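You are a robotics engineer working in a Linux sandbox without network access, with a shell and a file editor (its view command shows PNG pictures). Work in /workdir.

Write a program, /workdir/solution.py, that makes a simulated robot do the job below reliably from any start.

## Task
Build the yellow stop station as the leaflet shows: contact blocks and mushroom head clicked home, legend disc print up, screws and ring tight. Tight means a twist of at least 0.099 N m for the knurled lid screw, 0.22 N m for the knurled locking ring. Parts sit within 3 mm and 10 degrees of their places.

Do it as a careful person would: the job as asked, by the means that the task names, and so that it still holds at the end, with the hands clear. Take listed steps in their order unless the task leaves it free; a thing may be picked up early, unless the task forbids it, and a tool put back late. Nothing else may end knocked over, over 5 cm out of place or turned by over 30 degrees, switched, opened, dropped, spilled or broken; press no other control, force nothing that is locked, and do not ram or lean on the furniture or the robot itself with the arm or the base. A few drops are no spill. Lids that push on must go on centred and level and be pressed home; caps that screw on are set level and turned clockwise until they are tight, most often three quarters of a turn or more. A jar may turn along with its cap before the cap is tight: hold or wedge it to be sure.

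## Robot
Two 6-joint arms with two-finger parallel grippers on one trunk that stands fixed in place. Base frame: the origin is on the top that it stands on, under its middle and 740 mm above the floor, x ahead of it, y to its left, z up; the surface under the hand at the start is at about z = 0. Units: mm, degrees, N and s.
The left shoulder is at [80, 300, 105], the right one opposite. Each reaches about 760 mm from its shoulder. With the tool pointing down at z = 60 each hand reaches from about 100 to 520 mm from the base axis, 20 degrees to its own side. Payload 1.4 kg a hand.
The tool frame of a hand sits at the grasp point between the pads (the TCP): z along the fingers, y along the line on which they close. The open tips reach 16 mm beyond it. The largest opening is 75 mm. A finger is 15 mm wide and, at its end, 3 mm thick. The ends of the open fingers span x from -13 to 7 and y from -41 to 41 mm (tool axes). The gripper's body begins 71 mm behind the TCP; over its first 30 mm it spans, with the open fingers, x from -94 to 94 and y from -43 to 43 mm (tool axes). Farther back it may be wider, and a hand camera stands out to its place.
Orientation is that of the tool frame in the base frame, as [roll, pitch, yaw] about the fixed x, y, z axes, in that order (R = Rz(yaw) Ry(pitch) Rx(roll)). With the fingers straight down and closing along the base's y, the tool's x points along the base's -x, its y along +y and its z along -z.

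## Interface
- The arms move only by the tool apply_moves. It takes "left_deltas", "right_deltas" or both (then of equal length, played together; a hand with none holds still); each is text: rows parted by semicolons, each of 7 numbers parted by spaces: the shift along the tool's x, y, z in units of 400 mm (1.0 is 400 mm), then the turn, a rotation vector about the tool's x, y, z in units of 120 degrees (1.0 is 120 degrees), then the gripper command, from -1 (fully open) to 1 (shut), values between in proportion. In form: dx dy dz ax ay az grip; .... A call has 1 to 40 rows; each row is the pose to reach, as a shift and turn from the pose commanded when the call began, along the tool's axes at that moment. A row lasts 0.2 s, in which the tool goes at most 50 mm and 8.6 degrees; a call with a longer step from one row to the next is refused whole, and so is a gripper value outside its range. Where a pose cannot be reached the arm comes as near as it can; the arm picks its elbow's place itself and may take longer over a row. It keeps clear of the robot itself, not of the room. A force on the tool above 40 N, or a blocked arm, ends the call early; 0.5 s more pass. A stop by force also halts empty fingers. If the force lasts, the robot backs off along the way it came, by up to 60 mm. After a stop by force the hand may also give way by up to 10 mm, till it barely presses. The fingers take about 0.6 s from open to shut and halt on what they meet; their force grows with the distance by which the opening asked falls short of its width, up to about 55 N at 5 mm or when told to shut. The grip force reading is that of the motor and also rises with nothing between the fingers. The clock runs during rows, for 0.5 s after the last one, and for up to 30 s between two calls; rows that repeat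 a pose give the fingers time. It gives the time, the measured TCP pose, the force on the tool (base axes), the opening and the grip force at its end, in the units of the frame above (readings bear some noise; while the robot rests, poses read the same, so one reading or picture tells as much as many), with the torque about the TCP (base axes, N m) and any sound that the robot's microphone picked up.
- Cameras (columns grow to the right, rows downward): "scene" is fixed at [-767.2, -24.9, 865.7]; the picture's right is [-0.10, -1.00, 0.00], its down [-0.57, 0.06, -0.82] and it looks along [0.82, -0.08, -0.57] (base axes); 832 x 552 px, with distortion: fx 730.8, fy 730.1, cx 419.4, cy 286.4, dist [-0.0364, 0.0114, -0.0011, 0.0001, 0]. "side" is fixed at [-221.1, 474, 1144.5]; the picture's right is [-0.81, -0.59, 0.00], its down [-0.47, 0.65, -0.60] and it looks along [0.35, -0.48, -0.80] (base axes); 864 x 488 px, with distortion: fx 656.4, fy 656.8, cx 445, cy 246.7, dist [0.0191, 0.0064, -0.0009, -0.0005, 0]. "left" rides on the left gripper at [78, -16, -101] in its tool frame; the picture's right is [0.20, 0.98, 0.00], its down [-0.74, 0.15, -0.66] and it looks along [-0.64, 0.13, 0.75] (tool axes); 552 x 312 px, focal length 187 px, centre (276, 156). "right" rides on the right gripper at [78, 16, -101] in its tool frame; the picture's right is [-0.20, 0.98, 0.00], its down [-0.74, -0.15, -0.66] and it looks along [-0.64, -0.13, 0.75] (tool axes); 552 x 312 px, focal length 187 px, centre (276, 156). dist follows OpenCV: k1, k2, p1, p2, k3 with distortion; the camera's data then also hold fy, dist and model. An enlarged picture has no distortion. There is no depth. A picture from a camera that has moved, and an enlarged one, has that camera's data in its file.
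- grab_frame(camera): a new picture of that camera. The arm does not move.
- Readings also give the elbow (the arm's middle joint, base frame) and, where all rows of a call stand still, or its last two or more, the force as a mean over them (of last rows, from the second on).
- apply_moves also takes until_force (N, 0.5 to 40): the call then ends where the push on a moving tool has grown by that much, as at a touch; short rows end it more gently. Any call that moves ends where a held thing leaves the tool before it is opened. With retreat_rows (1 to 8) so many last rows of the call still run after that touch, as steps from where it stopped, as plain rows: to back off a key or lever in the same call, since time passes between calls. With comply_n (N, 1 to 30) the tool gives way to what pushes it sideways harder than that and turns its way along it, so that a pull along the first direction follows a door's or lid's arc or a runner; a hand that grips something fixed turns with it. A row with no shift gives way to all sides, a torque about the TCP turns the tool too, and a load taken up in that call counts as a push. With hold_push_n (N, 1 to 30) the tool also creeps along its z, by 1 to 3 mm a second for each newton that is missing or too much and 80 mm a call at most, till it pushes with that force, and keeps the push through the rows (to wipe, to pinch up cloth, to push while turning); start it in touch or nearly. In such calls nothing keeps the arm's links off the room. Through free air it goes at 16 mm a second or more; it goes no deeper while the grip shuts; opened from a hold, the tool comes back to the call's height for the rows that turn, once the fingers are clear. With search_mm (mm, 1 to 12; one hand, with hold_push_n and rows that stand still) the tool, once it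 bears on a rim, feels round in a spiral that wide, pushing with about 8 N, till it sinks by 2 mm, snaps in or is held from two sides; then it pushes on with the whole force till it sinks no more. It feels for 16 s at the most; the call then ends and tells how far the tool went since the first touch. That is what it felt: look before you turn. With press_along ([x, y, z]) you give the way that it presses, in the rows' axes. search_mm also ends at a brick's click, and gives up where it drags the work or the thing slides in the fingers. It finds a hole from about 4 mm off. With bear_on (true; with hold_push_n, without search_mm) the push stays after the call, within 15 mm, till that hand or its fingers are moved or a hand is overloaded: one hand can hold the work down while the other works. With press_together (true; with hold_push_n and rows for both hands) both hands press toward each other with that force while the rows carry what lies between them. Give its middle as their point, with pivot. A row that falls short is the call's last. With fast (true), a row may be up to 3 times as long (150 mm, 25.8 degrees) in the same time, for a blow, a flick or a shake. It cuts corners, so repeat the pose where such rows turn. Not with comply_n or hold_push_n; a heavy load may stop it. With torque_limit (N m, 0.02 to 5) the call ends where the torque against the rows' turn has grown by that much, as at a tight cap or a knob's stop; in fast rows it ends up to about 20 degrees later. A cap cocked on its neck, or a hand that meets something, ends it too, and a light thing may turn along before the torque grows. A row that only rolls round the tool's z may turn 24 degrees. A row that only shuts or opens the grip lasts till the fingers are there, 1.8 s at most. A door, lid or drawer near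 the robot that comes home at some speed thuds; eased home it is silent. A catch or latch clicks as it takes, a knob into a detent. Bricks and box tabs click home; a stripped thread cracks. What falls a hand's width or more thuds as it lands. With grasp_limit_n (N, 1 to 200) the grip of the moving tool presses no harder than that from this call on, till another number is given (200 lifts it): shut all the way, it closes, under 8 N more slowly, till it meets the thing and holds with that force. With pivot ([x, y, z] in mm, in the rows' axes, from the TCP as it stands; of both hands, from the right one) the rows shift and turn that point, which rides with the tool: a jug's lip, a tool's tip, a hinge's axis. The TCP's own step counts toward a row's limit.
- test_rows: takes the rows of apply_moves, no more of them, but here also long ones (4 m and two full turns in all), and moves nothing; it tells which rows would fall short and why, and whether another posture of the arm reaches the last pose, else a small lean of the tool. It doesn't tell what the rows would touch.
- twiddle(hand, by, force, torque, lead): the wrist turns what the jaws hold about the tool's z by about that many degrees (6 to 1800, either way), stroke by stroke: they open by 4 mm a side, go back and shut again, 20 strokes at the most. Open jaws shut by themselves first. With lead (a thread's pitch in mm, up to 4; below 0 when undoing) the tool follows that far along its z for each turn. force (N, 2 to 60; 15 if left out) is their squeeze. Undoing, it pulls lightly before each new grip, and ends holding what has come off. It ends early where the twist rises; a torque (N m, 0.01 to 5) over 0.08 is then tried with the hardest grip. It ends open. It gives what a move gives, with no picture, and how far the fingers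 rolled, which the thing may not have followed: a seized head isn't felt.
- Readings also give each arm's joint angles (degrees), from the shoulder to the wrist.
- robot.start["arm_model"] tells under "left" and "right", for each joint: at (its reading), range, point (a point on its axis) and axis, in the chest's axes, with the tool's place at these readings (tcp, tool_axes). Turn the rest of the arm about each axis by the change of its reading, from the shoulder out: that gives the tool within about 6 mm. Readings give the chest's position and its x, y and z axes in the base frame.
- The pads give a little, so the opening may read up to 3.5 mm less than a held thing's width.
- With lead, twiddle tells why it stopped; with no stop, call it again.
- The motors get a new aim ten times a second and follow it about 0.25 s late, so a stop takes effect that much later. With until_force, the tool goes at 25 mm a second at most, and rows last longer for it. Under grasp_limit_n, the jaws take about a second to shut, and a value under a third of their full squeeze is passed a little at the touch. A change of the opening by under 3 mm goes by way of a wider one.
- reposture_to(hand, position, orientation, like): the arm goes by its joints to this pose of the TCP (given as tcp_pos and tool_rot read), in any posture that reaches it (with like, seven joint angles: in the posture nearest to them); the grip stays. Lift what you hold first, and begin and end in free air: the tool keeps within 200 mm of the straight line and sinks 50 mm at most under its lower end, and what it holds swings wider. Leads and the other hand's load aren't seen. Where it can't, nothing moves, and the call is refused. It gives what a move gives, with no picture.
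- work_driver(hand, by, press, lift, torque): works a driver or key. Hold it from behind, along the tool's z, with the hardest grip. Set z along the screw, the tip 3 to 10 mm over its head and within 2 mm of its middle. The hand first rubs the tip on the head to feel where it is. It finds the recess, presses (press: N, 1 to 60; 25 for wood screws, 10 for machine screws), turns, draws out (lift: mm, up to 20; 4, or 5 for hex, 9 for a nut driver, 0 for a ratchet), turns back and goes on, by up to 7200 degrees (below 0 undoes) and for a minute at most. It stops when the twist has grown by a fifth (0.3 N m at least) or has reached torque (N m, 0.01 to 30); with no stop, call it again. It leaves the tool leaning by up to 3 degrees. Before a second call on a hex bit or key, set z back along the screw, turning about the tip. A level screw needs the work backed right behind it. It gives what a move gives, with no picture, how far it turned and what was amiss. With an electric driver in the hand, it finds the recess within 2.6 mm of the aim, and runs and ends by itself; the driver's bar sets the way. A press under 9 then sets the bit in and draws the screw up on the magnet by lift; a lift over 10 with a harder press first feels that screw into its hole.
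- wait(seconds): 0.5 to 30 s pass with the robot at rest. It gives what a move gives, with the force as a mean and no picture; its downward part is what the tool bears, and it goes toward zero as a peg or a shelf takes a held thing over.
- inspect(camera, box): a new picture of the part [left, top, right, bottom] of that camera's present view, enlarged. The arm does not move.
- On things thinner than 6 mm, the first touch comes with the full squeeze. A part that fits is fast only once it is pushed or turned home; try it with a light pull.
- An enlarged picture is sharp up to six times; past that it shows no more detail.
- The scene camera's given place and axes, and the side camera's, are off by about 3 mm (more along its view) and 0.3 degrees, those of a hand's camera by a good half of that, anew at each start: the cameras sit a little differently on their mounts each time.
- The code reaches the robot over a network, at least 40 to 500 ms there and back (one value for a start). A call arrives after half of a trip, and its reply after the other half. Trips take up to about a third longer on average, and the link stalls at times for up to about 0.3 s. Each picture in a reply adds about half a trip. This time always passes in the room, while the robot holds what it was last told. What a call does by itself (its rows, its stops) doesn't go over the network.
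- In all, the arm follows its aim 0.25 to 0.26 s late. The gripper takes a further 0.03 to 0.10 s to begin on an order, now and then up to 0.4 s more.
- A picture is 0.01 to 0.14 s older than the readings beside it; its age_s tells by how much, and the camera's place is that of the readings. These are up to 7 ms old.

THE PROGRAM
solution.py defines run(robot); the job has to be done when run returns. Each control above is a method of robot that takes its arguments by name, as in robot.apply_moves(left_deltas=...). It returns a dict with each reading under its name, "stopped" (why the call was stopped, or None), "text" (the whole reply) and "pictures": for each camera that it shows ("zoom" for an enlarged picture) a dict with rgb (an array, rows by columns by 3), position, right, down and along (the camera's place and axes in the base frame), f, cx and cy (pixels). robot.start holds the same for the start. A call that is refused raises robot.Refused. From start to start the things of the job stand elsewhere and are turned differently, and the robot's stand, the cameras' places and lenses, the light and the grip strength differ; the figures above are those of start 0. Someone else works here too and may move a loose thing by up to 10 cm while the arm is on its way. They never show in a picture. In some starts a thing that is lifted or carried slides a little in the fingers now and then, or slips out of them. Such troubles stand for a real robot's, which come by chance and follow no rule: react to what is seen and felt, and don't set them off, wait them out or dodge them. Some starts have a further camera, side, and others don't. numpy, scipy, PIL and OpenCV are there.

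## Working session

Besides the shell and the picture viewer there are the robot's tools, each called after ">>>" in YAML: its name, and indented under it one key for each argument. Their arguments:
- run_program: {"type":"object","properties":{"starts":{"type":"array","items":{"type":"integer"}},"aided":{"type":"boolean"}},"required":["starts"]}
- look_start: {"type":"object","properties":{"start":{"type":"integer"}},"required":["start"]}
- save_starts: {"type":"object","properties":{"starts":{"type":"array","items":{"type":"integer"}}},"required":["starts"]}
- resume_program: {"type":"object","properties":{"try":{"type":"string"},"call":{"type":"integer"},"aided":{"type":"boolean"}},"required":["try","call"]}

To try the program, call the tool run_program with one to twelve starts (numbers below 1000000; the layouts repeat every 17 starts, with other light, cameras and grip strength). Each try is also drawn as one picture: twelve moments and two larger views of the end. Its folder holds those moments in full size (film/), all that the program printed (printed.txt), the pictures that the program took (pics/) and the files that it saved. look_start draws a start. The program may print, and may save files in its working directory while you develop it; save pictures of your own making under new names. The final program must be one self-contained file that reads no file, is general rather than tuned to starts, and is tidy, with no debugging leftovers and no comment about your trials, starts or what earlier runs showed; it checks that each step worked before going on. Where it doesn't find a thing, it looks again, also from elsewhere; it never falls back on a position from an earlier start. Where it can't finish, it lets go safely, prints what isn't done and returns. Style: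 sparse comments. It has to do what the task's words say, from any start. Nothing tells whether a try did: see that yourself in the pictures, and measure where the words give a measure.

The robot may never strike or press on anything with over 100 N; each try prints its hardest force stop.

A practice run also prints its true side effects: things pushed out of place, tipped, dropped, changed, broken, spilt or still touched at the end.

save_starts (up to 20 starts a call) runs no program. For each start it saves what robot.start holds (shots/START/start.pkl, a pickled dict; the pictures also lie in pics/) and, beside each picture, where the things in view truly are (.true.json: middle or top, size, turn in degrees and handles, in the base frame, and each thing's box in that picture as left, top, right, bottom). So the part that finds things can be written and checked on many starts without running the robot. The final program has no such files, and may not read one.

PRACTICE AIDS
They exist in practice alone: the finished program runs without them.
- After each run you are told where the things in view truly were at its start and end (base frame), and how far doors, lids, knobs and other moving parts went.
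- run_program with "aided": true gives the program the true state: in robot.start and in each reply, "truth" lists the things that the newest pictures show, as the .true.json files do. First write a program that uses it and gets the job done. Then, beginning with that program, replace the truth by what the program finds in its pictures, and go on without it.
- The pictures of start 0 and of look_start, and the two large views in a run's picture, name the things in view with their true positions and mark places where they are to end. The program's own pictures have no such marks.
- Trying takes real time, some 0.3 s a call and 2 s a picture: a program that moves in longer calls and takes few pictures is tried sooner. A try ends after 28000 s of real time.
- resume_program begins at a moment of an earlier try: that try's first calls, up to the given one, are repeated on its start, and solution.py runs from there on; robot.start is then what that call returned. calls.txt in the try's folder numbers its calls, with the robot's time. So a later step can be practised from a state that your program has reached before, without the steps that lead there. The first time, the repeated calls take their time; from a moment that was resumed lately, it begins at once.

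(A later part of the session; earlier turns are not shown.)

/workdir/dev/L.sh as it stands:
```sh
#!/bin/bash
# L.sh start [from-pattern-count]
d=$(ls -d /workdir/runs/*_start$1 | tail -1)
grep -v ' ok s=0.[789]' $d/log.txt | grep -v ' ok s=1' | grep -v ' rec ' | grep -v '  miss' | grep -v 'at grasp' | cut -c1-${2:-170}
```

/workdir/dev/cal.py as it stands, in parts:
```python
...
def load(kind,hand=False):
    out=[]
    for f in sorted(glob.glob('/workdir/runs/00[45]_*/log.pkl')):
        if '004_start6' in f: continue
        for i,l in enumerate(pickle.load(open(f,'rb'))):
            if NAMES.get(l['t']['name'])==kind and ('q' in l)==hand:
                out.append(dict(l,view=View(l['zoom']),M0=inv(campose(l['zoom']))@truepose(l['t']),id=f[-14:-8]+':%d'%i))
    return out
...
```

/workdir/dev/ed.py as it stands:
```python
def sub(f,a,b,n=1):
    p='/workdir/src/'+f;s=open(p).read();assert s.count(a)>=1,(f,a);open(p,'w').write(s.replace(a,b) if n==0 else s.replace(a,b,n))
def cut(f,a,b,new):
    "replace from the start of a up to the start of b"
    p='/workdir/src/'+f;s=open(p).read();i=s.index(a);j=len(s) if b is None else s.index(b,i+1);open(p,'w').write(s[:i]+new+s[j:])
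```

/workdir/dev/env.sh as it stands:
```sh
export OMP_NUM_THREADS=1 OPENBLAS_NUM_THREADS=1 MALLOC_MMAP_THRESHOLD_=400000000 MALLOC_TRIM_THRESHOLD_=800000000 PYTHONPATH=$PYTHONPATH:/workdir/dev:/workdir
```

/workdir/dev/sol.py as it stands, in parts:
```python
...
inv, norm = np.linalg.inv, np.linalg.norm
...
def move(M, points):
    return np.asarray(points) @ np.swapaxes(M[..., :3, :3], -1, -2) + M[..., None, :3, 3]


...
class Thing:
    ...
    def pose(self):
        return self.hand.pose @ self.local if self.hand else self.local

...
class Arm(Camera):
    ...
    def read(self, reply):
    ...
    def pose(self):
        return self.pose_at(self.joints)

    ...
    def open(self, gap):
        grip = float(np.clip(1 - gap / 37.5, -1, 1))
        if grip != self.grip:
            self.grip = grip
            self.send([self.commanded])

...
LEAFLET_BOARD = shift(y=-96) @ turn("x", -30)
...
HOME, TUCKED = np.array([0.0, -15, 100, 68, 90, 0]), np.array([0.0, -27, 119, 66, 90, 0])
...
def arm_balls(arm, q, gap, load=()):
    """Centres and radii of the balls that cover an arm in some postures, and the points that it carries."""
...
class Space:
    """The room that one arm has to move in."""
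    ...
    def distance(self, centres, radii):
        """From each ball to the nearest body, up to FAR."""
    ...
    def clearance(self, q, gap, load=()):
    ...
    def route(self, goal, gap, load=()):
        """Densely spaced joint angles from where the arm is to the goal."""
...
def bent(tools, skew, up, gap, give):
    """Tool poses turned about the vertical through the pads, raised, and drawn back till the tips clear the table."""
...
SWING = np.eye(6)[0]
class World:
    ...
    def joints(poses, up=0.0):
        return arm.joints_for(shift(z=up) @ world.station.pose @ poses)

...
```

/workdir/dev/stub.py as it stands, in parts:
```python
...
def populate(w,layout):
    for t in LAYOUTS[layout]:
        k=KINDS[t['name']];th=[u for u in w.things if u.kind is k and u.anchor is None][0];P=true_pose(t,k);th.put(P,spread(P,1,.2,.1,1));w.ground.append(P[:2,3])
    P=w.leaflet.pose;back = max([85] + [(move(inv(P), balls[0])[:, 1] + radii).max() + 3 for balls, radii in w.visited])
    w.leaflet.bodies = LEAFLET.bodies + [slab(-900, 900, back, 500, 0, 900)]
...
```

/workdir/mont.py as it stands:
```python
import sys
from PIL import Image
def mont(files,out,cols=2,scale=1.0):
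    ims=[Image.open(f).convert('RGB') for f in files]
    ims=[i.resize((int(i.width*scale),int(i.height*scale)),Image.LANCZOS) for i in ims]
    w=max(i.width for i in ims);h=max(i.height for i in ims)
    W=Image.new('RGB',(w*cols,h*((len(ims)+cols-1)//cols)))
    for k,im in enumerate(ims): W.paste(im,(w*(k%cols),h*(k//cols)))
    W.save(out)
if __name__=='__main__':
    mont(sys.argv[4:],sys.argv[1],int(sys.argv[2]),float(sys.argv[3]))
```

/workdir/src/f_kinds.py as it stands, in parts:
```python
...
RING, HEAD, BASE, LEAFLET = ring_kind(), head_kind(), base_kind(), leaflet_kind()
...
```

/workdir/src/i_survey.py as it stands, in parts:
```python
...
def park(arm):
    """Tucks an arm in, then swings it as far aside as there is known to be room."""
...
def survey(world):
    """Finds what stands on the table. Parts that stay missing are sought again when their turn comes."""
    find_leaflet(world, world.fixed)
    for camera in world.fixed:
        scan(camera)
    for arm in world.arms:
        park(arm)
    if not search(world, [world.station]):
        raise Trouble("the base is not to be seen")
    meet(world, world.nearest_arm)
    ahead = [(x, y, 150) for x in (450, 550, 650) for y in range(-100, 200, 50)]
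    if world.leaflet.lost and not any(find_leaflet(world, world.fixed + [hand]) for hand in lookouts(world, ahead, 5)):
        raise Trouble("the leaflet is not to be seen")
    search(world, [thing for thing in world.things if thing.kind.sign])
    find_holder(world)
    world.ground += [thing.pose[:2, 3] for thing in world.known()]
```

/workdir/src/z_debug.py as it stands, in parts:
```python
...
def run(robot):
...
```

```bash
cd /workdir; cat runs/035_start1043/log.txt | cut -c1-200
```

```text
START 1043 layout 6 ['scene', 'side']
  leaflet [493.9   21.   -45.85] [1.26 1.15]
[([493.0, 14.0, 133.0], -46.0)] [493.9  21.    0. ]
left [-11.22  -5.08 106.    72.05  89.73  -7.86] [289.2 249.2 136.7] [2.34] [([491.0, 12.0, 133.0], -45.0)]
left [-11.02 -18.6  111.49  68.    89.87  -2.1 ] [276.3 256.6 161.4] [20.] [([491.0, 12.0, 133.0], -45.0)]
left [-11.34 -27.27 119.41  65.96  89.87  -0.32] [251.1 261.8 151.2] [20.] [([491.0, 12.0, 133.0], -45.0)]
left [ -3.73 -26.71 118.89  65.92  89.96   0.16] [256.8 287.4 152.2] [20.] [([491.0, 12.0, 133.0], -45.0)]
left [  0.16 -26.68 118.8   65.98  90.03   0.33] [257.3 300.7 152.5] [20.] [([491.0, 12.0, 133.0], -45.0)]
right [ 0.33 12.22 82.94 76.94 89.79  0.62] [ 374.7 -297.1  156.8] [20.] [([491.0, 12.0, 133.0], -45.0)]
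right [  0.34  -9.02 101.1   70.91  90.14   0.13] [ 313.8 -298.8  174.2] [20.] [([491.0, 12.0, 133.0], -45.0)]
right [  0.48 -26.24 117.37  66.37  90.22  -0.2 ] [ 260.7 -299.1  158.2] [20.] [([491.0, 12.0, 133.0], -45.0)]
right [  0.55 -27.56 119.43  65.93  90.11  -0.23] [ 254.7 -298.6  152. ] [20.] [([491.0, 12.0, 133.0], -45.0)]
right [ -8.89 -26.74 119.19  65.85  89.72  -0.45] [ 254.2 -329.9  150.8] [20.] [([491.0, 12.0, 133.0], -45.0)]
right [-20.99 -26.46 118.9   65.86  90.12   0.29] [ 244.5 -370.9  151.4] [20.] [([491.0, 12.0, 133.0], -45.0)]
right [-29.56 -26.3  118.85  65.86  90.16   0.41] [ 232.1 -397.8  151.2] [20.] [([491.0, 12.0, 133.0], -45.0)]
[([491.0, 12.0, 133.0], -45.0)]
```

```bash
cd /workdir; . dev/env.sh; cat > /tmp/t.py <<'EOF'
exec(open('/workdir/dev/sol.py').read());exec(open('/workdir/dev/stub.py').read())
class R: pass
for s in range(17):
    r=R();r.start=pickle.load(open(f'/workdir/shots/{s}/start.pkl','rb'));w=World(r);populate(w,s%17);a=w.arms[1]
    sp=Space(w,a);c,rad=arm_balls(a,a.joints[None],75);d=sp.distance(c[0,2:],rad[2:]);k=d.argmin()+2
    goal=TUCKED+a.joints[0]*SWING;path=sp.route(goal,75);cl=sp.clearance(path,75)
    print(s,a.joints.round(),a.pose[:3,3].round(),'clear %.0f'%d.min(),k,move(inv(LEAFLET_BOARD)@inv(w.leaflet.pose),c[0,[k]]).round(),rad[k],'path min %.0f'%cl.min(),cl[:12:2].round())
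EOF
python3 /tmp/t.py; python3 mont.py /tmp/m.png 2 0.8 shots/6/pics/*scene.png shots/6/pics/*side.png shots/6/pics/*left.png
```

```text
0 [ -1. -21. 111.  61.  90.  -1.] [308. 296. 180.] clear 3 45 [[-335.   11.  309.]] 14.0 path min 3 [ 3.  7. 15. 20. 20.]
1 [ -1. -21. 111.  61.  90.  -1.] [307. 296. 179.] clear 3 45 [[-368.   15.  309.]] 14.0 path min 3 [ 3.  7. 15. 20. 20.]
2 [-11.   4. 100.  76.  91. -11.] [299. 243. 125.] clear -28 67 [[-192.   42.  236.]] 14.0 path min -28 [-28. -26. -21. -17. -13.  -9.]
3 [-11.   4.  98.  79.  91. -11.] [297. 243. 136.] clear 12 10 [[-269.  -40.  323.]] 42.0 path min 12 [12. 14. 19. 20. 20. 20.]
4 [ -1. -21. 111.  61.  90.  -1.] [307. 296. 178.] clear 3 45 [[-328.   18.  310.]] 14.0 path min 3 [ 3.  7. 15. 20. 20.]
5 [-11.   4. 100.  76.  90. -11.] [298. 244. 126.] clear 3 10 [[-276.  -18.  325.]] 42.0 path min 3 [ 3.  5. 10. 14. 17. 19.]
6 [-11.   4. 102.  75.  90. -11.] [298. 243. 120.] clear -11 17 [[-225.   30.  248.]] 23.0 path min -11 [-11.  -8.  -3.   2.   7.  12.]
7 [-11.   4.  99.  78.  90. -11.] [298. 243. 132.] clear 7 10 [[-295.  -34.  323.]] 42.0 path min 7 [ 7. 10. 14. 19. 20. 20.]
8 [-0. 25. 76. 79. 90. -1.] [398. 295. 114.] clear 20 2 [[-204. -405.  -18.]] 40.0 path min 20 [20. 20. 20. 20. 20. 20.]
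9 [-1. 25. 77. 79. 91. -1.] [396. 295. 113.] clear 20 2 [[-224. -432.  -34.]] 40.0 path min 20 [20. 20. 20. 20. 20. 20.]
10 [-12.  25.  74.  82.  90. -12.] [388. 221. 124.] clear 2 10 [[-244.    6.  337.]] 42.0 path min 2 [ 2.  5. 10. 15. 20. 20.]
11 [ -1. -21. 111.  61.  90.  -1.] [307. 296. 179.] clear 3 45 [[-343.   53.  331.]] 14.0 path min 3 [ 3.  7. 15. 20. 20.]
12 [-11.   4.  97.  80.  90. -11.] [297. 244. 142.] clear -1 67 [[-226.   24.  243.]] 14.0 path min -1 [-1.  1.  6. 11. 15. 20.]
13 [-11.   4.  97.  79.  90. -11.] [297. 244. 138.] clear 2 10 [[-231.  -37.  328.]] 42.0 path min 2 [ 2.  9. 15. 18. 19. 20.]
14 [-12.  25.  76.  80.  91. -12.] [388. 221. 117.] clear -8 10 [[-237.    7.  330.]] 42.0 path min -8 [-8. -4.  4. 12. 20. 20.]
15 [-12.  25.  73.  83.  91. -12.] [387. 220. 129.] clear 3 10 [[-261.   -2.  337.]] 42.0 path min 3 [ 3.  8. 13. 17. 20. 20.]
16 [-11.   4. 100.  77.  91. -11.] [298. 243. 127.] clear 8 10 [[-249.  -35.  316.]] 42.0 path min 8 [ 8. 13. 18. 20. 20. 20.]
```

View /tmp/m.png

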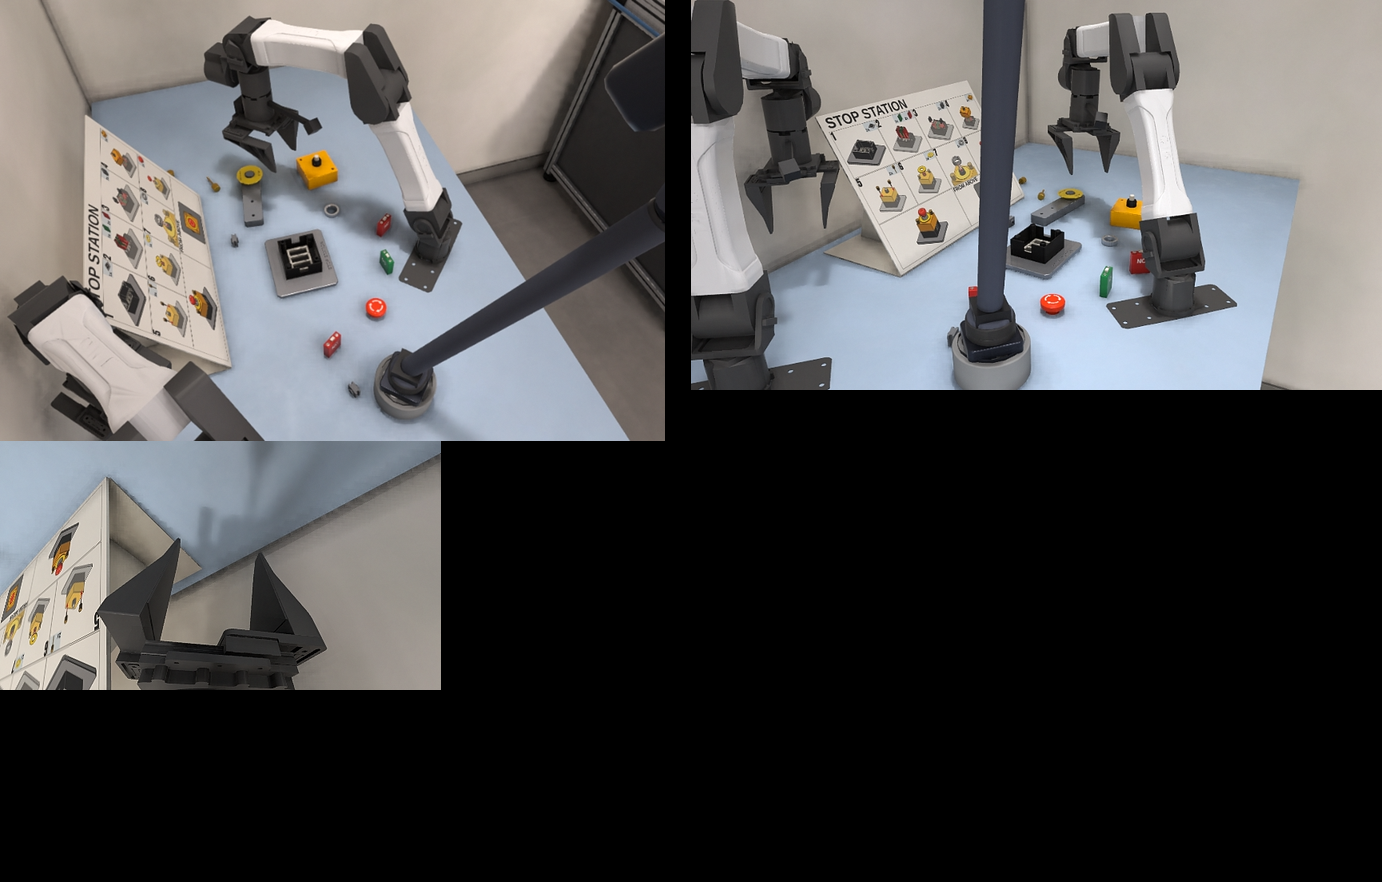

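```bash
cd /workdir; . dev/env.sh; cat > /tmp/e.py <<'EOF'
from ed import *
sub('i_survey.py','''    for arm in world.arms:
        park(arm)
    if not search''','''    for arm in world.arms:
        arm.open(10)
        park(arm)
    if not search''')
EOF
python3 /tmp/e.py; python3 build.py
python3 -c "print([(s,s%17) for s in range(1105,1122)])"
```

```text
2137 lines
[(1105, 0), (1106, 1), (1107, 2), (1108, 3), (1109, 4), (1110, 5), (1111, 6), (1112, 7), (1113, 8), (1114, 9), (1115, 10), (1116, 11), (1117, 12), (1118, 13), (1119, 14), (1120, 15), (1121, 16)]
```

>>> run_program:
  starts: [1107,1111,1113,1114,1116,1119,1120,1121]

```text
start 1107: the program ran to its end; ended at 1574 s after 965 calls; force stops 0; side effects: none; picture: runs/036_start1107/film.png
truly, at the start (base frame, mm): stop station base middle [330.0, -224.0, 24.0], turned -124.0 degrees; cable grommet middle [426.0, -382.0, 10.0], turned -119.0 degrees; cable grommet middle [281.0, -94.0, 10.0], turned -173.0 degrees; stop station lid middle [202.0, -393.0, 30.0], turned -73.0 degrees; legend disc middle [576.0, -313.0, 31.0], turned -31.0 degrees; contact block middle [217.0, -32.0, 22.0], turned -173.0 degrees; contact block middle [113.0, -76.0, 22.0], turned -55.0 degrees; contact block middle [183.0, -122.0, 22.0], turned -115.0 degrees; knurled lid screw middle [240.0, -154.0, 8.0], turned 156.0 degrees; knurled lid screw middle [453.0, -477.0, 8.0], turned 23.0 degrees; knurled locking ring middle [617.0, -460.0, 5.0], turned -3.0 degrees; mushroom head middle [157.0, -244.0, 11.0], turned -30.0 degrees; stop station leaflet middle [471.0, 21.0, 133.0], turned -41.0 degrees
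truly, at the end (base frame, mm): stop station base middle [330.0, -224.0, 24.0], turned -124.0 degrees; cable grommet middle [309.0, -253.0, 32.0], turned -124.0 degrees; cable grommet middle [350.0, -195.0, 32.0], turned -124.0 degrees; stop station lid middle [330.0, -224.0, 73.0], turned 55.0 degrees; legend disc middle [330.0, -224.0, 78.0], turned 11.0 degrees; contact block middle [339.0, -210.0, 35.0], turned -124.0 degrees; contact block middle [330.0, -224.0, 35.0], turned -125.0 degrees; contact block middle [320.0, -238.0, 35.0], turned -124.0 degrees; knurled lid screw middle [336.0, -263.0, 67.0], turned 90.0 degrees; knurled lid screw middle [323.0, -186.0, 67.0], turned 100.0 degrees; knurled locking ring middle [330.0, -224.0, 84.0], turned 11.0 degrees; mushroom head middle [330.0, -224.0, 104.0], turned -19.0 degrees; stop station leaflet middle [471.0, 21.0, 133.0], turned -41.0 degrees; screw holder middle [538.0, -290.0, 18.0], turned -31.0 degrees
the green block doesn't go in; trying again
the screw doesn't go in; trying again
the screw doesn't go in; trying again
the screw doesn't go in; trying again
the screw doesn't go in; trying again
the screw doesn't go in; trying again
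the screw doesn't go in; trying again

start 1111: the program ran to its end; ended at 1826 s after 617 calls; force stops 0; side effects: none; picture: runs/036_start1111/film.png
truly, at the start (base frame, mm): stop station base middle [282.0, -148.0, 24.0], turned -47.0 degrees; cable grommet middle [426.0, -131.0, 10.0], turned -138.0 degrees; cable grommet middle [73.0, 40.0, 10.0], turned -117.0 degrees; stop station lid middle [370.0, -382.0, 30.0], turned 141.0 degrees; legend disc middle [489.0, -288.0, 31.0], turned -54.0 degrees; contact block middle [140.0, -12.0, 22.0], turned 168.0 degrees; contact block middle [126.0, -217.0, 22.0], turned -128.0 degrees; contact block middle [168.0, -300.0, 22.0], turned -10.0 degrees; knurled lid screw middle [565.0, -245.0, 8.0], turned -116.0 degrees; knurled lid screw middle [655.0, -213.0, 8.0], turned 44.0 degrees; knurled locking ring middle [288.0, -296.0, 5.0], turned -63.0 degrees; mushroom head middle [104.0, -117.0, 11.0], turned -147.0 degrees; screw holder middle [462.0, -252.0, 18.0], turned -54.0 degrees; stop station leaflet middle [493.0, 14.0, 133.0], turned -46.0 degrees
truly, at the end (base frame, mm): stop station base middle [282.0, -148.0, 24.0], turned -47.0 degrees; cable grommet middle [306.0, -174.0, 32.0], turned 133.0 degrees; cable grommet middle [263.0, -126.0, 34.0], turned -47.0 degrees; stop station lid middle [370.0, -382.0, 30.0], turned 141.0 degrees; legend disc middle [489.0, -288.0, 31.0], turned -54.0 degrees; contact block middle [294.0, -160.0, 35.0], turned -47.0 degrees; contact block middle [282.0, -148.0, 35.0], turned -47.0 degrees; contact block middle [272.0, -137.0, 37.0], turned -47.0 degrees; knurled lid screw middle [565.0, -245.0, 8.0], turned -116.0 degrees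; knurled lid screw middle [655.0, -213.0, 8.0], turned 44.0 degrees; knurled locking ring middle [288.0, -296.0, 5.0], turned -63.0 degrees; mushroom head middle [104.0, -117.0, 11.0], turned -147.0 degrees; screw holder middle [462.0, -252.0, 18.0], turned -54.0 degrees; stop station leaflet middle [493.0, 14.0, 133.0], turned -46.0 degrees
the grommet doesn't go in; trying again
the grommet doesn't go in; trying again
the grommet has not dropped into its place; trying again
the grommet or the base is not to be seen; trying again
the grommet or the base is not to be seen; giving up
Not done the grommet or the base is not to be seen 4

start 1113: the program ran to its end; ended at 1488 s after 748 calls; force stops 0; side effects: none; picture: runs/036_start1113/film.png
truly, at the start (base frame, mm): stop station base middle [282.0, 74.0, 24.0], turned -121.0 degrees; cable grommet middle [378.0, 215.0, 10.0], turned 171.0 degrees; cable grommet middle [398.0, 95.0, 10.0], turned 49.0 degrees; stop station lid middle [443.0, -248.0, 30.0], turned -46.0 degrees; legend disc middle [432.0, -126.0, 31.0], turned -93.0 degrees; contact block middle [186.0, 219.0, 22.0], turned -171.0 degrees; contact block middle [470.0, 376.0, 22.0], turned -21.0 degrees; contact block middle [312.0, 265.0, 22.0], turned -54.0 degrees; knurled lid screw middle [165.0, -100.0, 8.0], turned 100.0 degrees; knurled lid screw middle [340.0, -133.0, 8.0], turned 110.0 degrees; knurled locking ring middle [326.0, -227.0, 5.0], turned -39.0 degrees; mushroom head middle [427.0, 251.0, 11.0], turned -13.0 degrees; screw holder middle [434.0, -81.0, 18.0], turned -93.0 degrees; stop station leaflet middle [584.0, 120.0, 133.0], turned -87.0 degrees
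truly, at the end (base frame, mm): stop station base middle [281.0, 74.0, 24.0], turned -121.0 degrees; cable grommet middle [299.0, 104.0, 32.0], turned 59.0 degrees; cable grommet middle [263.0, 43.0, 32.0], turned -121.0 degrees; stop station lid middle [281.0, 74.0, 73.0], turned 59.0 degrees; legend disc middle [281.0, 73.0, 78.0], turned -74.0 degrees; contact block middle [290.0, 88.0, 35.0], turned 58.0 degrees; contact block middle [281.0, 74.0, 35.0], turned -121.0 degrees; contact block middle [272.0, 59.0, 35.0], turned -121.0 degrees; knurled lid screw middle [290.0, 36.0, 67.0], turned 110.0 degrees; knurled lid screw middle [272.0, 112.0, 67.0], turned 133.0 degrees; knurled locking ring middle [281.0, 74.0, 84.0], turned -35.0 degrees; mushroom head middle [281.0, 74.0, 104.0], turned -28.0 degrees; screw holder middle [434.0, -81.0, 18.0], turned -93.0 degrees; stop station leaflet middle [584.0, 120.0, 133.0], turned -87.0 degrees

start 1114: the program ran to its end; ended at 1716 s after 986 calls; force stops 1, the hardest at 40 N; side effects: none; picture: runs/036_start1114/film.png
truly, at the start (base frame, mm): stop station base middle [305.0, 83.0, 24.0], turned 73.0 degrees; cable grommet middle [451.0, 148.0, 10.0], turned 71.0 degrees; cable grommet middle [204.0, 317.0, 10.0], turned -145.0 degrees; stop station lid middle [321.0, -208.0, 30.0], turned -87.0 degrees; legend disc middle [453.0, -119.0, 31.0], turned -85.0 degrees; contact block middle [204.0, 253.0, 22.0], turned 163.0 degrees; contact block middle [288.0, 380.0, 22.0], turned 149.0 degrees; contact block middle [186.0, -1.0, 22.0], turned -28.0 degrees; knurled lid screw middle [440.0, 106.0, 8.0], turned -76.0 degrees; knurled lid screw middle [155.0, -189.0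, 8.0], turned -28.0 degrees; knurled locking ring middle [343.0, -96.0, 5.0], turned 64.0 degrees; mushroom head middle [176.0, 378.0, 11.0], turned 47.0 degrees; screw holder middle [448.0, -74.0, 18.0], turned -85.0 degrees; stop station leaflet middle [610.0, 84.0, 133.0], turned -89.0 degrees
truly, at the end (base frame, mm): stop station base middle [305.0, 83.0, 24.0], turned 73.0 degrees; cable grommet middle [295.0, 49.0, 32.0], turned 73.0 degrees; cable grommet middle [315.0, 116.0, 32.0], turned 74.0 degrees; stop station lid middle [305.0, 83.0, 73.0], turned -107.0 degrees; legend disc middle [453.0, -119.0, 31.0], turned -85.0 degrees; contact block middle [300.0, 66.0, 35.0], turned 73.0 degrees; contact block middle [305.0, 83.0, 35.0], turned 74.0 degrees; contact block middle [310.0, 99.0, 35.0], turned -106.0 degrees; knurled lid screw middle [322.0, 48.0, 67.0], turned 9.0 degrees; knurled lid screw middle [323.0, 259.0, 24.0], turned 169.0 degrees; knurled locking ring middle [343.0, -96.0, 5.0], turned 64.0 degrees; mushroom head middle [176.0, 378.0, 11.0], turned 47.0 degrees; screw holder middle [448.0, -74.0, 18.0], turned -85.0 degrees
the green block doesn't go in; trying again
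the green block doesn't go in; trying again
the green block doesn't go in; trying again
the lid slipped out of the fingers; trying again
the screw doesn't go in; trying again
the screw doesn't go in; trying again
the screw doesn't go in; trying again
the screw doesn't go in; trying again
the screw doesn't go in; trying again
the screw doesn't go in; trying again
the screw doesn't go in; trying again
the screw doesn't go in; trying again
the screw doesn't go in; giving up
Not done the screw doesn't go in 7

start 1116: the program ran to its end; ended at 1015 s after 605 calls; force stops 2, the hardest at 40 N; side effects: none; picture: runs/036_start1116/film.png
truly, at the start (base frame, mm): stop station base middle [403.0, -191.0, 24.0], turned 134.0 degrees; cable grommet middle [353.0, -16.0, 10.0], turned 43.0 degrees; cable grommet middle [334.0, -247.0, 10.0], turned 132.0 degrees; stop station lid middle [300.0, -324.0, 30.0], turned -174.0 degrees; legend disc middle [616.0, -300.0, 31.0], turned -44.0 degrees; contact block middle [204.0, -299.0, 22.0], turned -143.0 degrees; contact block middle [307.0, -106.0, 22.0], turned -49.0 degrees; contact block middle [236.0, -263.0, 22.0], turned -148.0 degrees; knurled lid screw middle [217.0, -199.0, 8.0], turned -45.0 degrees; knurled lid screw middle [538.0, -345.0, 8.0], turned 61.0 degrees; knurled locking ring middle [467.0, -300.0, 5.0], turned 164.0 degrees; mushroom head middle [188.0, 41.0, 11.0], turned 78.0 degrees; screw holder middle [584.0, -269.0, 18.0], turned -44.0 degrees; stop station leaflet middle [508.0, 30.0, 133.0], turned -43.0 degrees
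truly, at the end (base frame, mm): stop station base middle [402.0, -191.0, 24.0], turned 135.0 degrees; cable grommet middle [377.0, -166.0, 32.0], turned -46.0 degrees; cable grommet middle [427.0, -217.0, 32.0], turned 134.0 degrees; stop station lid middle [401.0, -191.0, 73.0], turned 135.0 degrees; legend disc middle [402.0, -191.0, 78.0], turned -12.0 degrees; contact block middle [414.0, -203.0, 35.0], turned 134.0 degrees; contact block middle [402.0, -191.0, 35.0], turned -45.0 degrees; contact block middle [390.0, -179.0, 35.0], turned 134.0 degrees; knurled lid screw middle [441.0, -192.0, 67.0], turned 65.0 degrees; knurled lid screw middle [363.0, -190.0, 67.0], turned 63.0 degrees; knurled locking ring middle [401.0, -191.0, 84.0], turned 169.0 degrees; mushroom head middle [401.0, -191.0, 104.0], turned 33.0 degrees; stop station leaflet middle [508.0, 30.0, 133.0], turned -43.0 degrees; screw holder middle [584.0, -269.0, 18.0], turned -44.0 degrees
a pose is out of reach; trying again
the legend disc has been moved; trying again

start 1119: the program ran to its end; ended at 1046 s after 603 calls; force stops 0; side effects: none; picture: runs/036_start1119/film.png
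truly, at the start (base frame, mm): stop station base middle [259.0, -305.0, 24.0], turned -130.0 degrees; cable grommet middle [270.0, -12.0, 10.0], turned -55.0 degrees; cable grommet middle [345.0, -13.0, 10.0], turned 134.0 degrees; stop station lid middle [381.0, -372.0, 30.0], turned -132.0 degrees; legend disc middle [524.0, -259.0, 31.0], turned -32.0 degrees; contact block middle [368.0, -108.0, 22.0], turned -14.0 degrees; contact block middle [370.0, -268.0, 22.0], turned 35.0 degrees; contact block middle [229.0, -155.0, 22.0], turned 169.0 degrees; knurled lid screw middle [604.0, -446.0, 8.0], turned -56.0 degrees; knurled lid screw middle [318.0, -183.0, 8.0], turned -49.0 degrees; knurled locking ring middle [488.0, -480.0, 5.0], turned -169.0 degrees; mushroom head middle [68.0, 92.0, 11.0], turned 28.0 degrees; screw holder middle [486.0, -235.0, 18.0], turned -32.0 degrees; stop station leaflet middle [603.0, -10.0, 133.0], turned -45.0 degrees
truly, at the end (base frame, mm): stop station base middle [258.0, -306.0, 24.0], turned -130.0 degrees; cable grommet middle [281.0, -278.0, 32.0], turned -130.0 degrees; cable grommet middle [236.0, -333.0, 32.0], turned -130.0 degrees; stop station lid middle [258.0, -306.0, 73.0], turned -129.0 degrees; legend disc middle [258.0, -306.0, 78.0], turned 4.0 degrees; contact block middle [269.0, -293.0, 35.0], turned 51.0 degrees; contact block middle [258.0, -306.0, 35.0], turned 50.0 degrees; contact block middle [247.0, -319.0, 35.0], turned -130.0 degrees; knurled lid screw middle [261.0, -345.0, 67.0], turned 69.0 degrees; knurled lid screw middle [255.0, -267.0, 67.0], turned 43.0 degrees; knurled locking ring middle [258.0, -306.0, 84.0], turned -159.0 degrees; mushroom head middle [258.0, -306.0, 104.0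], turned -71.0 degrees; screw holder middle [486.0, -235.0, 18.0], turned -32.0 degrees

start 1120: the program ran to its end; ended at 1138 s after 586 calls; force stops 0; side effects: none; picture: runs/036_start1120/film.png
truly, at the start (base frame, mm): stop station base middle [378.0, -187.0, 24.0], turned -45.0 degrees; cable grommet middle [547.0, -156.0, 10.0], turned 147.0 degrees; cable grommet middle [410.0, -46.0, 10.0], turned 10.0 degrees; stop station lid middle [417.0, -453.0, 30.0], turned -19.0 degrees; legend disc middle [577.0, -294.0, 31.0], turned -40.0 degrees; contact block middle [236.0, -14.0, 22.0], turned 112.0 degrees; contact block middle [501.0, -129.0, 22.0], turned -10.0 degrees; contact block middle [439.0, -90.0, 22.0], turned 98.0 degrees; knurled lid screw middle [314.0, -106.0, 8.0], turned 143.0 degrees; knurled lid screw middle [733.0, -292.0, 8.0], turned 148.0 degrees; knurled locking ring middle [536.0, -363.0, 5.0], turned 159.0 degrees; mushroom head middle [344.0, -14.0, 11.0], turned -171.0 degrees; screw holder middle [542.0, -265.0, 18.0], turned -40.0 degrees; stop station leaflet middle [610.0, -31.0, 133.0], turned -48.0 degrees
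truly, at the end (base frame, mm): stop station base middle [378.0, -188.0, 24.0], turned -45.0 degrees; cable grommet middle [353.0, -162.0, 32.0], turned 136.0 degrees; cable grommet middle [402.0, -213.0, 32.0], turned -45.0 degrees; stop station lid middle [377.0, -188.0, 73.0], turned -45.0 degrees; legend disc middle [377.0, -188.0, 78.0], turned -25.0 degrees; contact block middle [390.0, -200.0, 35.0], turned -45.0 degrees; contact block middle [378.0, -188.0, 35.0], turned -45.0 degrees; contact block middle [366.0, -176.0, 36.0], turned -45.0 degrees; knurled lid screw middle [417.0, -188.0, 67.0], turned 60.0 degrees; knurled lid screw middle [339.0, -187.0, 67.0], turned 111.0 degrees; knurled locking ring middle [377.0, -188.0, 84.0], turned 164.0 degrees; mushroom head middle [377.0, -188.0, 104.0], turned 174.0 degrees; screw holder middle [542.0, -265.0, 18.0], turned -40.0 degrees

start 1121: the program ran to its end; ended at 1178 s after 675 calls; force stops 0; side effects: none; picture: runs/036_start1121/film.png
truly, at the start (base frame, mm): stop station base middle [371.0, -143.0, 24.0], turned -108.0 degrees; cable grommet middle [386.0, 10.0, 10.0], turned -61.0 degrees; cable grommet middle [468.0, -243.0, 10.0], turned 117.0 degrees; stop station lid middle [382.0, -406.0, 30.0], turned 145.0 degrees; legend disc middle [617.0, -273.0, 31.0], turned -40.0 degrees; contact block middle [288.0, -45.0, 22.0], turned -22.0 degrees; contact block middle [187.0, 5.0, 22.0], turned 68.0 degrees; contact block middle [155.0, -33.0, 22.0], turned -142.0 degrees; knurled lid screw middle [453.0, -319.0, 8.0], turned -56.0 degrees; knurled lid screw middle [222.0, -83.0, 8.0], turned -40.0 degrees; knurled locking ring middle [628.0, -394.0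, 5.0], turned 150.0 degrees; mushroom head middle [148.0, -137.0, 11.0], turned -119.0 degrees; screw holder middle [582.0, -244.0, 18.0], turned -40.0 degrees; stop station leaflet middle [549.0, 32.0, 133.0], turned -46.0 degrees
truly, at the end (base frame, mm): stop station base middle [371.0, -144.0, 24.0], turned -108.0 degrees; cable grommet middle [360.0, -177.0, 32.0], turned -108.0 degrees; cable grommet middle [382.0, -110.0, 32.0], turned -108.0 degrees; stop station lid middle [371.0, -144.0, 73.0], turned -107.0 degrees; legend disc middle [370.0, -144.0, 78.0], turned -49.0 degrees; contact block middle [366.0, -160.0, 35.0], turned 72.0 degrees; contact block middle [371.0, -144.0, 35.0], turned 72.0 degrees; contact block middle [376.0, -127.0, 35.0], turned -108.0 degrees; knurled lid screw middle [354.0, -109.0, 67.0], turned 100.0 degrees; knurled lid screw middle [388.0, -178.0, 67.0], turned 75.0 degrees; knurled locking ring middle [371.0, -144.0, 84.0], turned 168.0 degrees; mushroom head middle [371.0, -144.0, 104.0], turned -151.0 degrees; stop station leaflet middle [549.0, 32.0, 133.0], turned -46.0 degrees; screw holder middle [582.0, -244.0, 18.0], turned -40.0 degrees
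the mushroom head is not where it should be; trying again
```

```bash
cd /workdir; grep -H 'pop\|crack\|thud\|STOP.*40' runs/036_*/log.txt | cut -c1-200; echo; dev/L.sh 1111 | sed -n '/CHECKPOINT.*survey/,$p' | head -90
```

```text
runs/036_start1107/log.txt:  SOUND right 152.8 ['heard: pop']
runs/036_start1107/log.txt:  SOUND right 216.2 ['heard: pop']
runs/036_start1111/log.txt:  SOUND left 532.5 ['heard: pop']
runs/036_start1114/log.txt:  SOUND left 104.9 ['heard: pop']
runs/036_start1114/log.txt:  SOUND left 152.5 ['heard: pop']
runs/036_start1114/log.txt:  SOUND left 235.9 ['heard: pop']
runs/036_start1114/log.txt:  STOP left 296.8 stopped in row 9 (left hand): the force on the tool passed its limit at 40 N (the readings are from after the stop); the commanded pose is now the measured
runs/036_start1114/log.txt:  SOUND left 299.9 ['heard: pop', 'stops so far: 1, the hardest at 40 N']
runs/036_start1114/log.txt:  SOUND left 325.6 ['heard: pop', 'stops so far: 1, the hardest at 40 N']
runs/036_start1116/log.txt:  STOP right 712.9 stopped in row 4 (right hand): the force on the tool passed its limit at 40 N (the readings are from after the stop); the commanded pose is now the measur
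runs/036_start1116/log.txt:  STOP right 756.5 stopped in row 11 (right hand): the force on the tool passed its limit at 40 N (the readings are from after the stop); the commanded pose is now the measu
runs/036_start1120/log.txt:  SOUND right 123.2 ['heard: pop']

CHECKPOINT 58 survey t=75
  plan red block [ 166.89 -301.09   -0.  ] right total 13.2 via table lean -35 w 33.6 0 None tilt -0.00 up [-0.  0.  1.] 
  fit026 right red block ok LOOSE s=0.86 z=1.4 len=175 [ 0.01 -0.55  1.94 -0.24 -0.65  0.46]
  shut 32.9 33.6 57.1
  target table [ 228. -260.    0.] up [0. 0. 1.] 10.7 rest 9.2
  plan red block [ 226.96 -259.82   -0.03] right total 4.3 direct lean 12 w 33.6 0 None tilt 0.00 up [-0.  0.  1.] 
  shut 32.8 33.6 56.9
  target 0 4.1
  SOUND right 176.3 ['heard: snap']
  press 14 F [0.06, -0.41, 14.97] z 55.5 []
  lowered 0 [-0.22  0.    0.22 -0.35 -0.14  0.02] True
CHECKPOINT 103 DONE red block t=187
  plan green block [ 124.92 -217.2    -0.  ] right total 13.6 via table lean -35 w 33.6 0.4 None tilt -0.00 up [-0. -0.  1.] 
  fit042 right green block ok LOOSE s=0.90 z=1.1 len=175 [ 0.91  0.49  2.24  0.1   0.24 -0.07]
  shut 32.7 33.6 57.2
  target table [ 228. -260.    0.] up [0. 0. 1.] 10.6 rest 9.2
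  plan green block [ 227.01 -259.94   -0.02] right total 3.6 direct lean 12 w 33.6 0 None tilt 0.00 up [ 0. -0.  1.] 
  shut 32.7 33.6 56.6
  target 0 3.5
  SOUND right 292.7 ['heard: snap']
  press 14 F [0.01, 0.01, 14.09] z 54.3 ['heard: snap']
  lowered 0 [-0.15 -0.08  0.07 -0.2  -0.02 -0.09] True
CHECKPOINT 148 DONE green block t=300
  plan red block [139.27 -11.93  -0.  ] right total 4.4 direct lean 12 w 33.6 0 None tilt 0.00 up [-0.  0.  1.] 
  fit058 right red block ok LOOSE s=0.91 z=1.9 len=196 [-1.53  0.08  2.69 -0.46 -0.8  -0.39]
  shut 33.1 33.6 56.6
  target 0 3.9
  SOUND right 363.7 ['heard: snap']
  press 14 F [-1.37, -0.69, 10.27] z 56.3 ['heard: snap']
  lowered 0 [-0.14 -0.07 -0.25 -0.05 -0.02 -0.08] True
CHECKPOINT 178 DONE red block t=370
  plan grommet [ 426.26 -131.6     0.  ] right total 3.4 direct lean 12 w 21 0 None tilt -0.00 up [ 0. -0.  1.] 
  shut 20.2 21 57.2
  target 1 3.3
  lowered 11.5 [-0.84 -1.84 17.3  -0.58  0.3  -0.14] False
  lowered 11.5 [-0.7   0.18 11.26 -0.19  0.13  0.19] False
    best_of grommet [0.78 0.81 0.78 0.51 0.5  0.36 0.33 0.33 0.27]
  height grommet 0.81 [ 0.3  -0.23  1.08  0.5   0.54 -0.18]
    best_of grommet [0.82 0.84 0.8  0.5  0.44 0.39 0.31 0.31 0.27]
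  height grommet 0.84 [ 0.32 -0.17  1.11  0.45  0.63 -0.15]
CHECKPOINT 212 DONE grommet t=438
  plan grommet [71.03 40.37  0.  ] left total 12.0 via table lean 46 w 21 0 None tilt 0.00 up [ 0. -0.  1.] 
  plan grommet [71.03 40.33  0.  ] left total 10.8 direct lean 40 w 21 0 None tilt 0.00 up [ 0. -0.  1.] 
  shut 19.9 21 57.3
  target 0 9.4
  SOUND left 532.5 ['heard: pop']
  lowered 11.5 [-4.51  1.11 16.44  0.52  1.38  0.09] False
  fit115 left grommet(held) ok LOOSE s=0.80 z=0.7 len=104 [ 2.12  0.14  0.57 -0.8  -0.72 -0.04]
  fit119 left grommet(held) ok s=0.64 z=0.4 len=115 [-0.03  0.03 -0.    0.17  0.09 -0.14]
  lowered 11.5 [-2.67 -0.86 15.54  0.4   1.33  0.16] False
  fit125 left grommet(held) ok LOOSE s=0.70 z=0.1 len=105 [ 0.02 -0.09 -0.01 -0.18  0.06  0.99]
  lowered 11.5 [-2.72  0.81 16.28  0.12  1.11  1.16] False
  fit129 left grommet(held) ok s=0.63 z=0.3 len=115 [ 0.01  0.03 -0.01  0.12 -0.06 -0.15]
  lowered 11.5 [-2.43  0.12 15.67  0.57  1.26  0.06] False
  fit137 left grommet(held) ok s=0.62 z=0.2 len=111 [ 0.    0.   -0.01  0.02 -0.04 -0.07]
  lowered 11.5 [-2.67 -0.45 14.9   0.36  1.34  0.44] False
TROUBLE the grommet doesn't go in t=600
  fit138 right screw ok LOOSE s=0.95 z=1.8 len=142 [ 9.33  0.6  -2.43  0.18  0.15 -0.91]
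  target 0 10.9
  fit147 left grommet(held) ok s=0.64 z=0.4 len=110 [ 0.03  0.    0.03 -0.    0.12 -0.02]
  lowered 11.5 [-2.93  0.68 12.2   0.2   1.03  0.13] False
  fit151 left grommet(held) ok s=0.67 z=0.2 len=106 [ 0.02  0.01  0.01  0.01  0.01 -0.06]
  lowered 11.5 [-2.75  0.09 16.98  0.21  1.3   0.2 ] False
  fit159 left grommet(held) ok s=0.61 z=0.1 len=109 [ 0.01  0.01 -0.    0.   -0.02 -0.04]
  lowered 11.5 [-2.8   0.1  14.74  0.38  1.16  0.12] False
  fit167 left grommet(held) ok s=0.66 z=0.2 len=108 [ 0.03  0.01  0.01  0.02 -0.02 -0.01]
  lowered 11.5 [-2.8  -0.1  16.14  0.37  1.19  0.44] False
  fit171 left grommet(held) ok s=0.68 z=0.1 len=105 [ 0.01  0.01  0.01  0.01  0.02 -0.03]
  lowered 11.5 [-2.59  0.66 16.67  0.41  1.05  0.05] False
TROUBLE the grommet doesn't go in t=687
  target 0 10.9
  fit179 left grommet(held) ok s=0.60 z=0.3 len=106 [-0.   -0.02 -0.01 -0.03 -0.05  0.09]
  lowered 11.5 [-2.91 -0.38 13.74  0.05  0.59  0.35] False
    best_of grommet [0.27 0.43 0.41 0.21 0.25 0.17 0.2  0.18 0.33]
  fit181 left grommet ok s=0.43 z=2.3 len=136 [-0.56 -0.14  2.05 -1.57  0.25 -0.39]
  height grommet 0.43 [-0.56 -0.14  4.55 -1.57  0.25 -0.39]
    best_of grommet [0.24 0.45 0.41 0.21 0.24 0.15 0.2  0.2  0.31]
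  fit183 left grommet ok s=0.45 z=2.5 len=136 [-0.59 -0.23  2.05 -1.69  0.23 -0.45]
  height grommet 0.45 [-0.59 -0.23  4.55 -1.69  0.23 -0.45]
    best_of grommet [0.15 0.16 0.18 0.38 0.37 0.36 0.28 0.31 0.16]
  fit185 left grommet ok s=0.38 z=2.7 len=111 [-0.73 -0.87  1.16  1.32 -0.16 -0.54]
  height grommet 0.38 [-0.73 -0.87  8.66  1.32 -0.16 -0.54]
    best_of grommet [0.2  0.24 0.2  0.29 0.39 0.32 0.27 0.26 0.23]
  fit187 left grommet ok s=0.39 z=2.5 len=120 [-0.73  0.86  0.64 -0.9   0.97  0.37]
  height grommet 0.39 [-0.72  0.86 10.64 -0.9   0.97  0.37]
    best_of grommet [0.36 0.28 0.25 0.23 0.24 0.27 0.29 0.17 0.22]
  fit189 left grommet ok s=0.36 z=1.3 len=108 [ 0.3   0.39  0.05 -0.64  0.04  0.71]
  height grommet 0.36 [ 0.3   0.39  0.05 -0.64  0.04  0.71]
TROUBLE the grommet has not dropped into its place t=729
TROUBLE the grommet or the base is not to be seen t=1218
```

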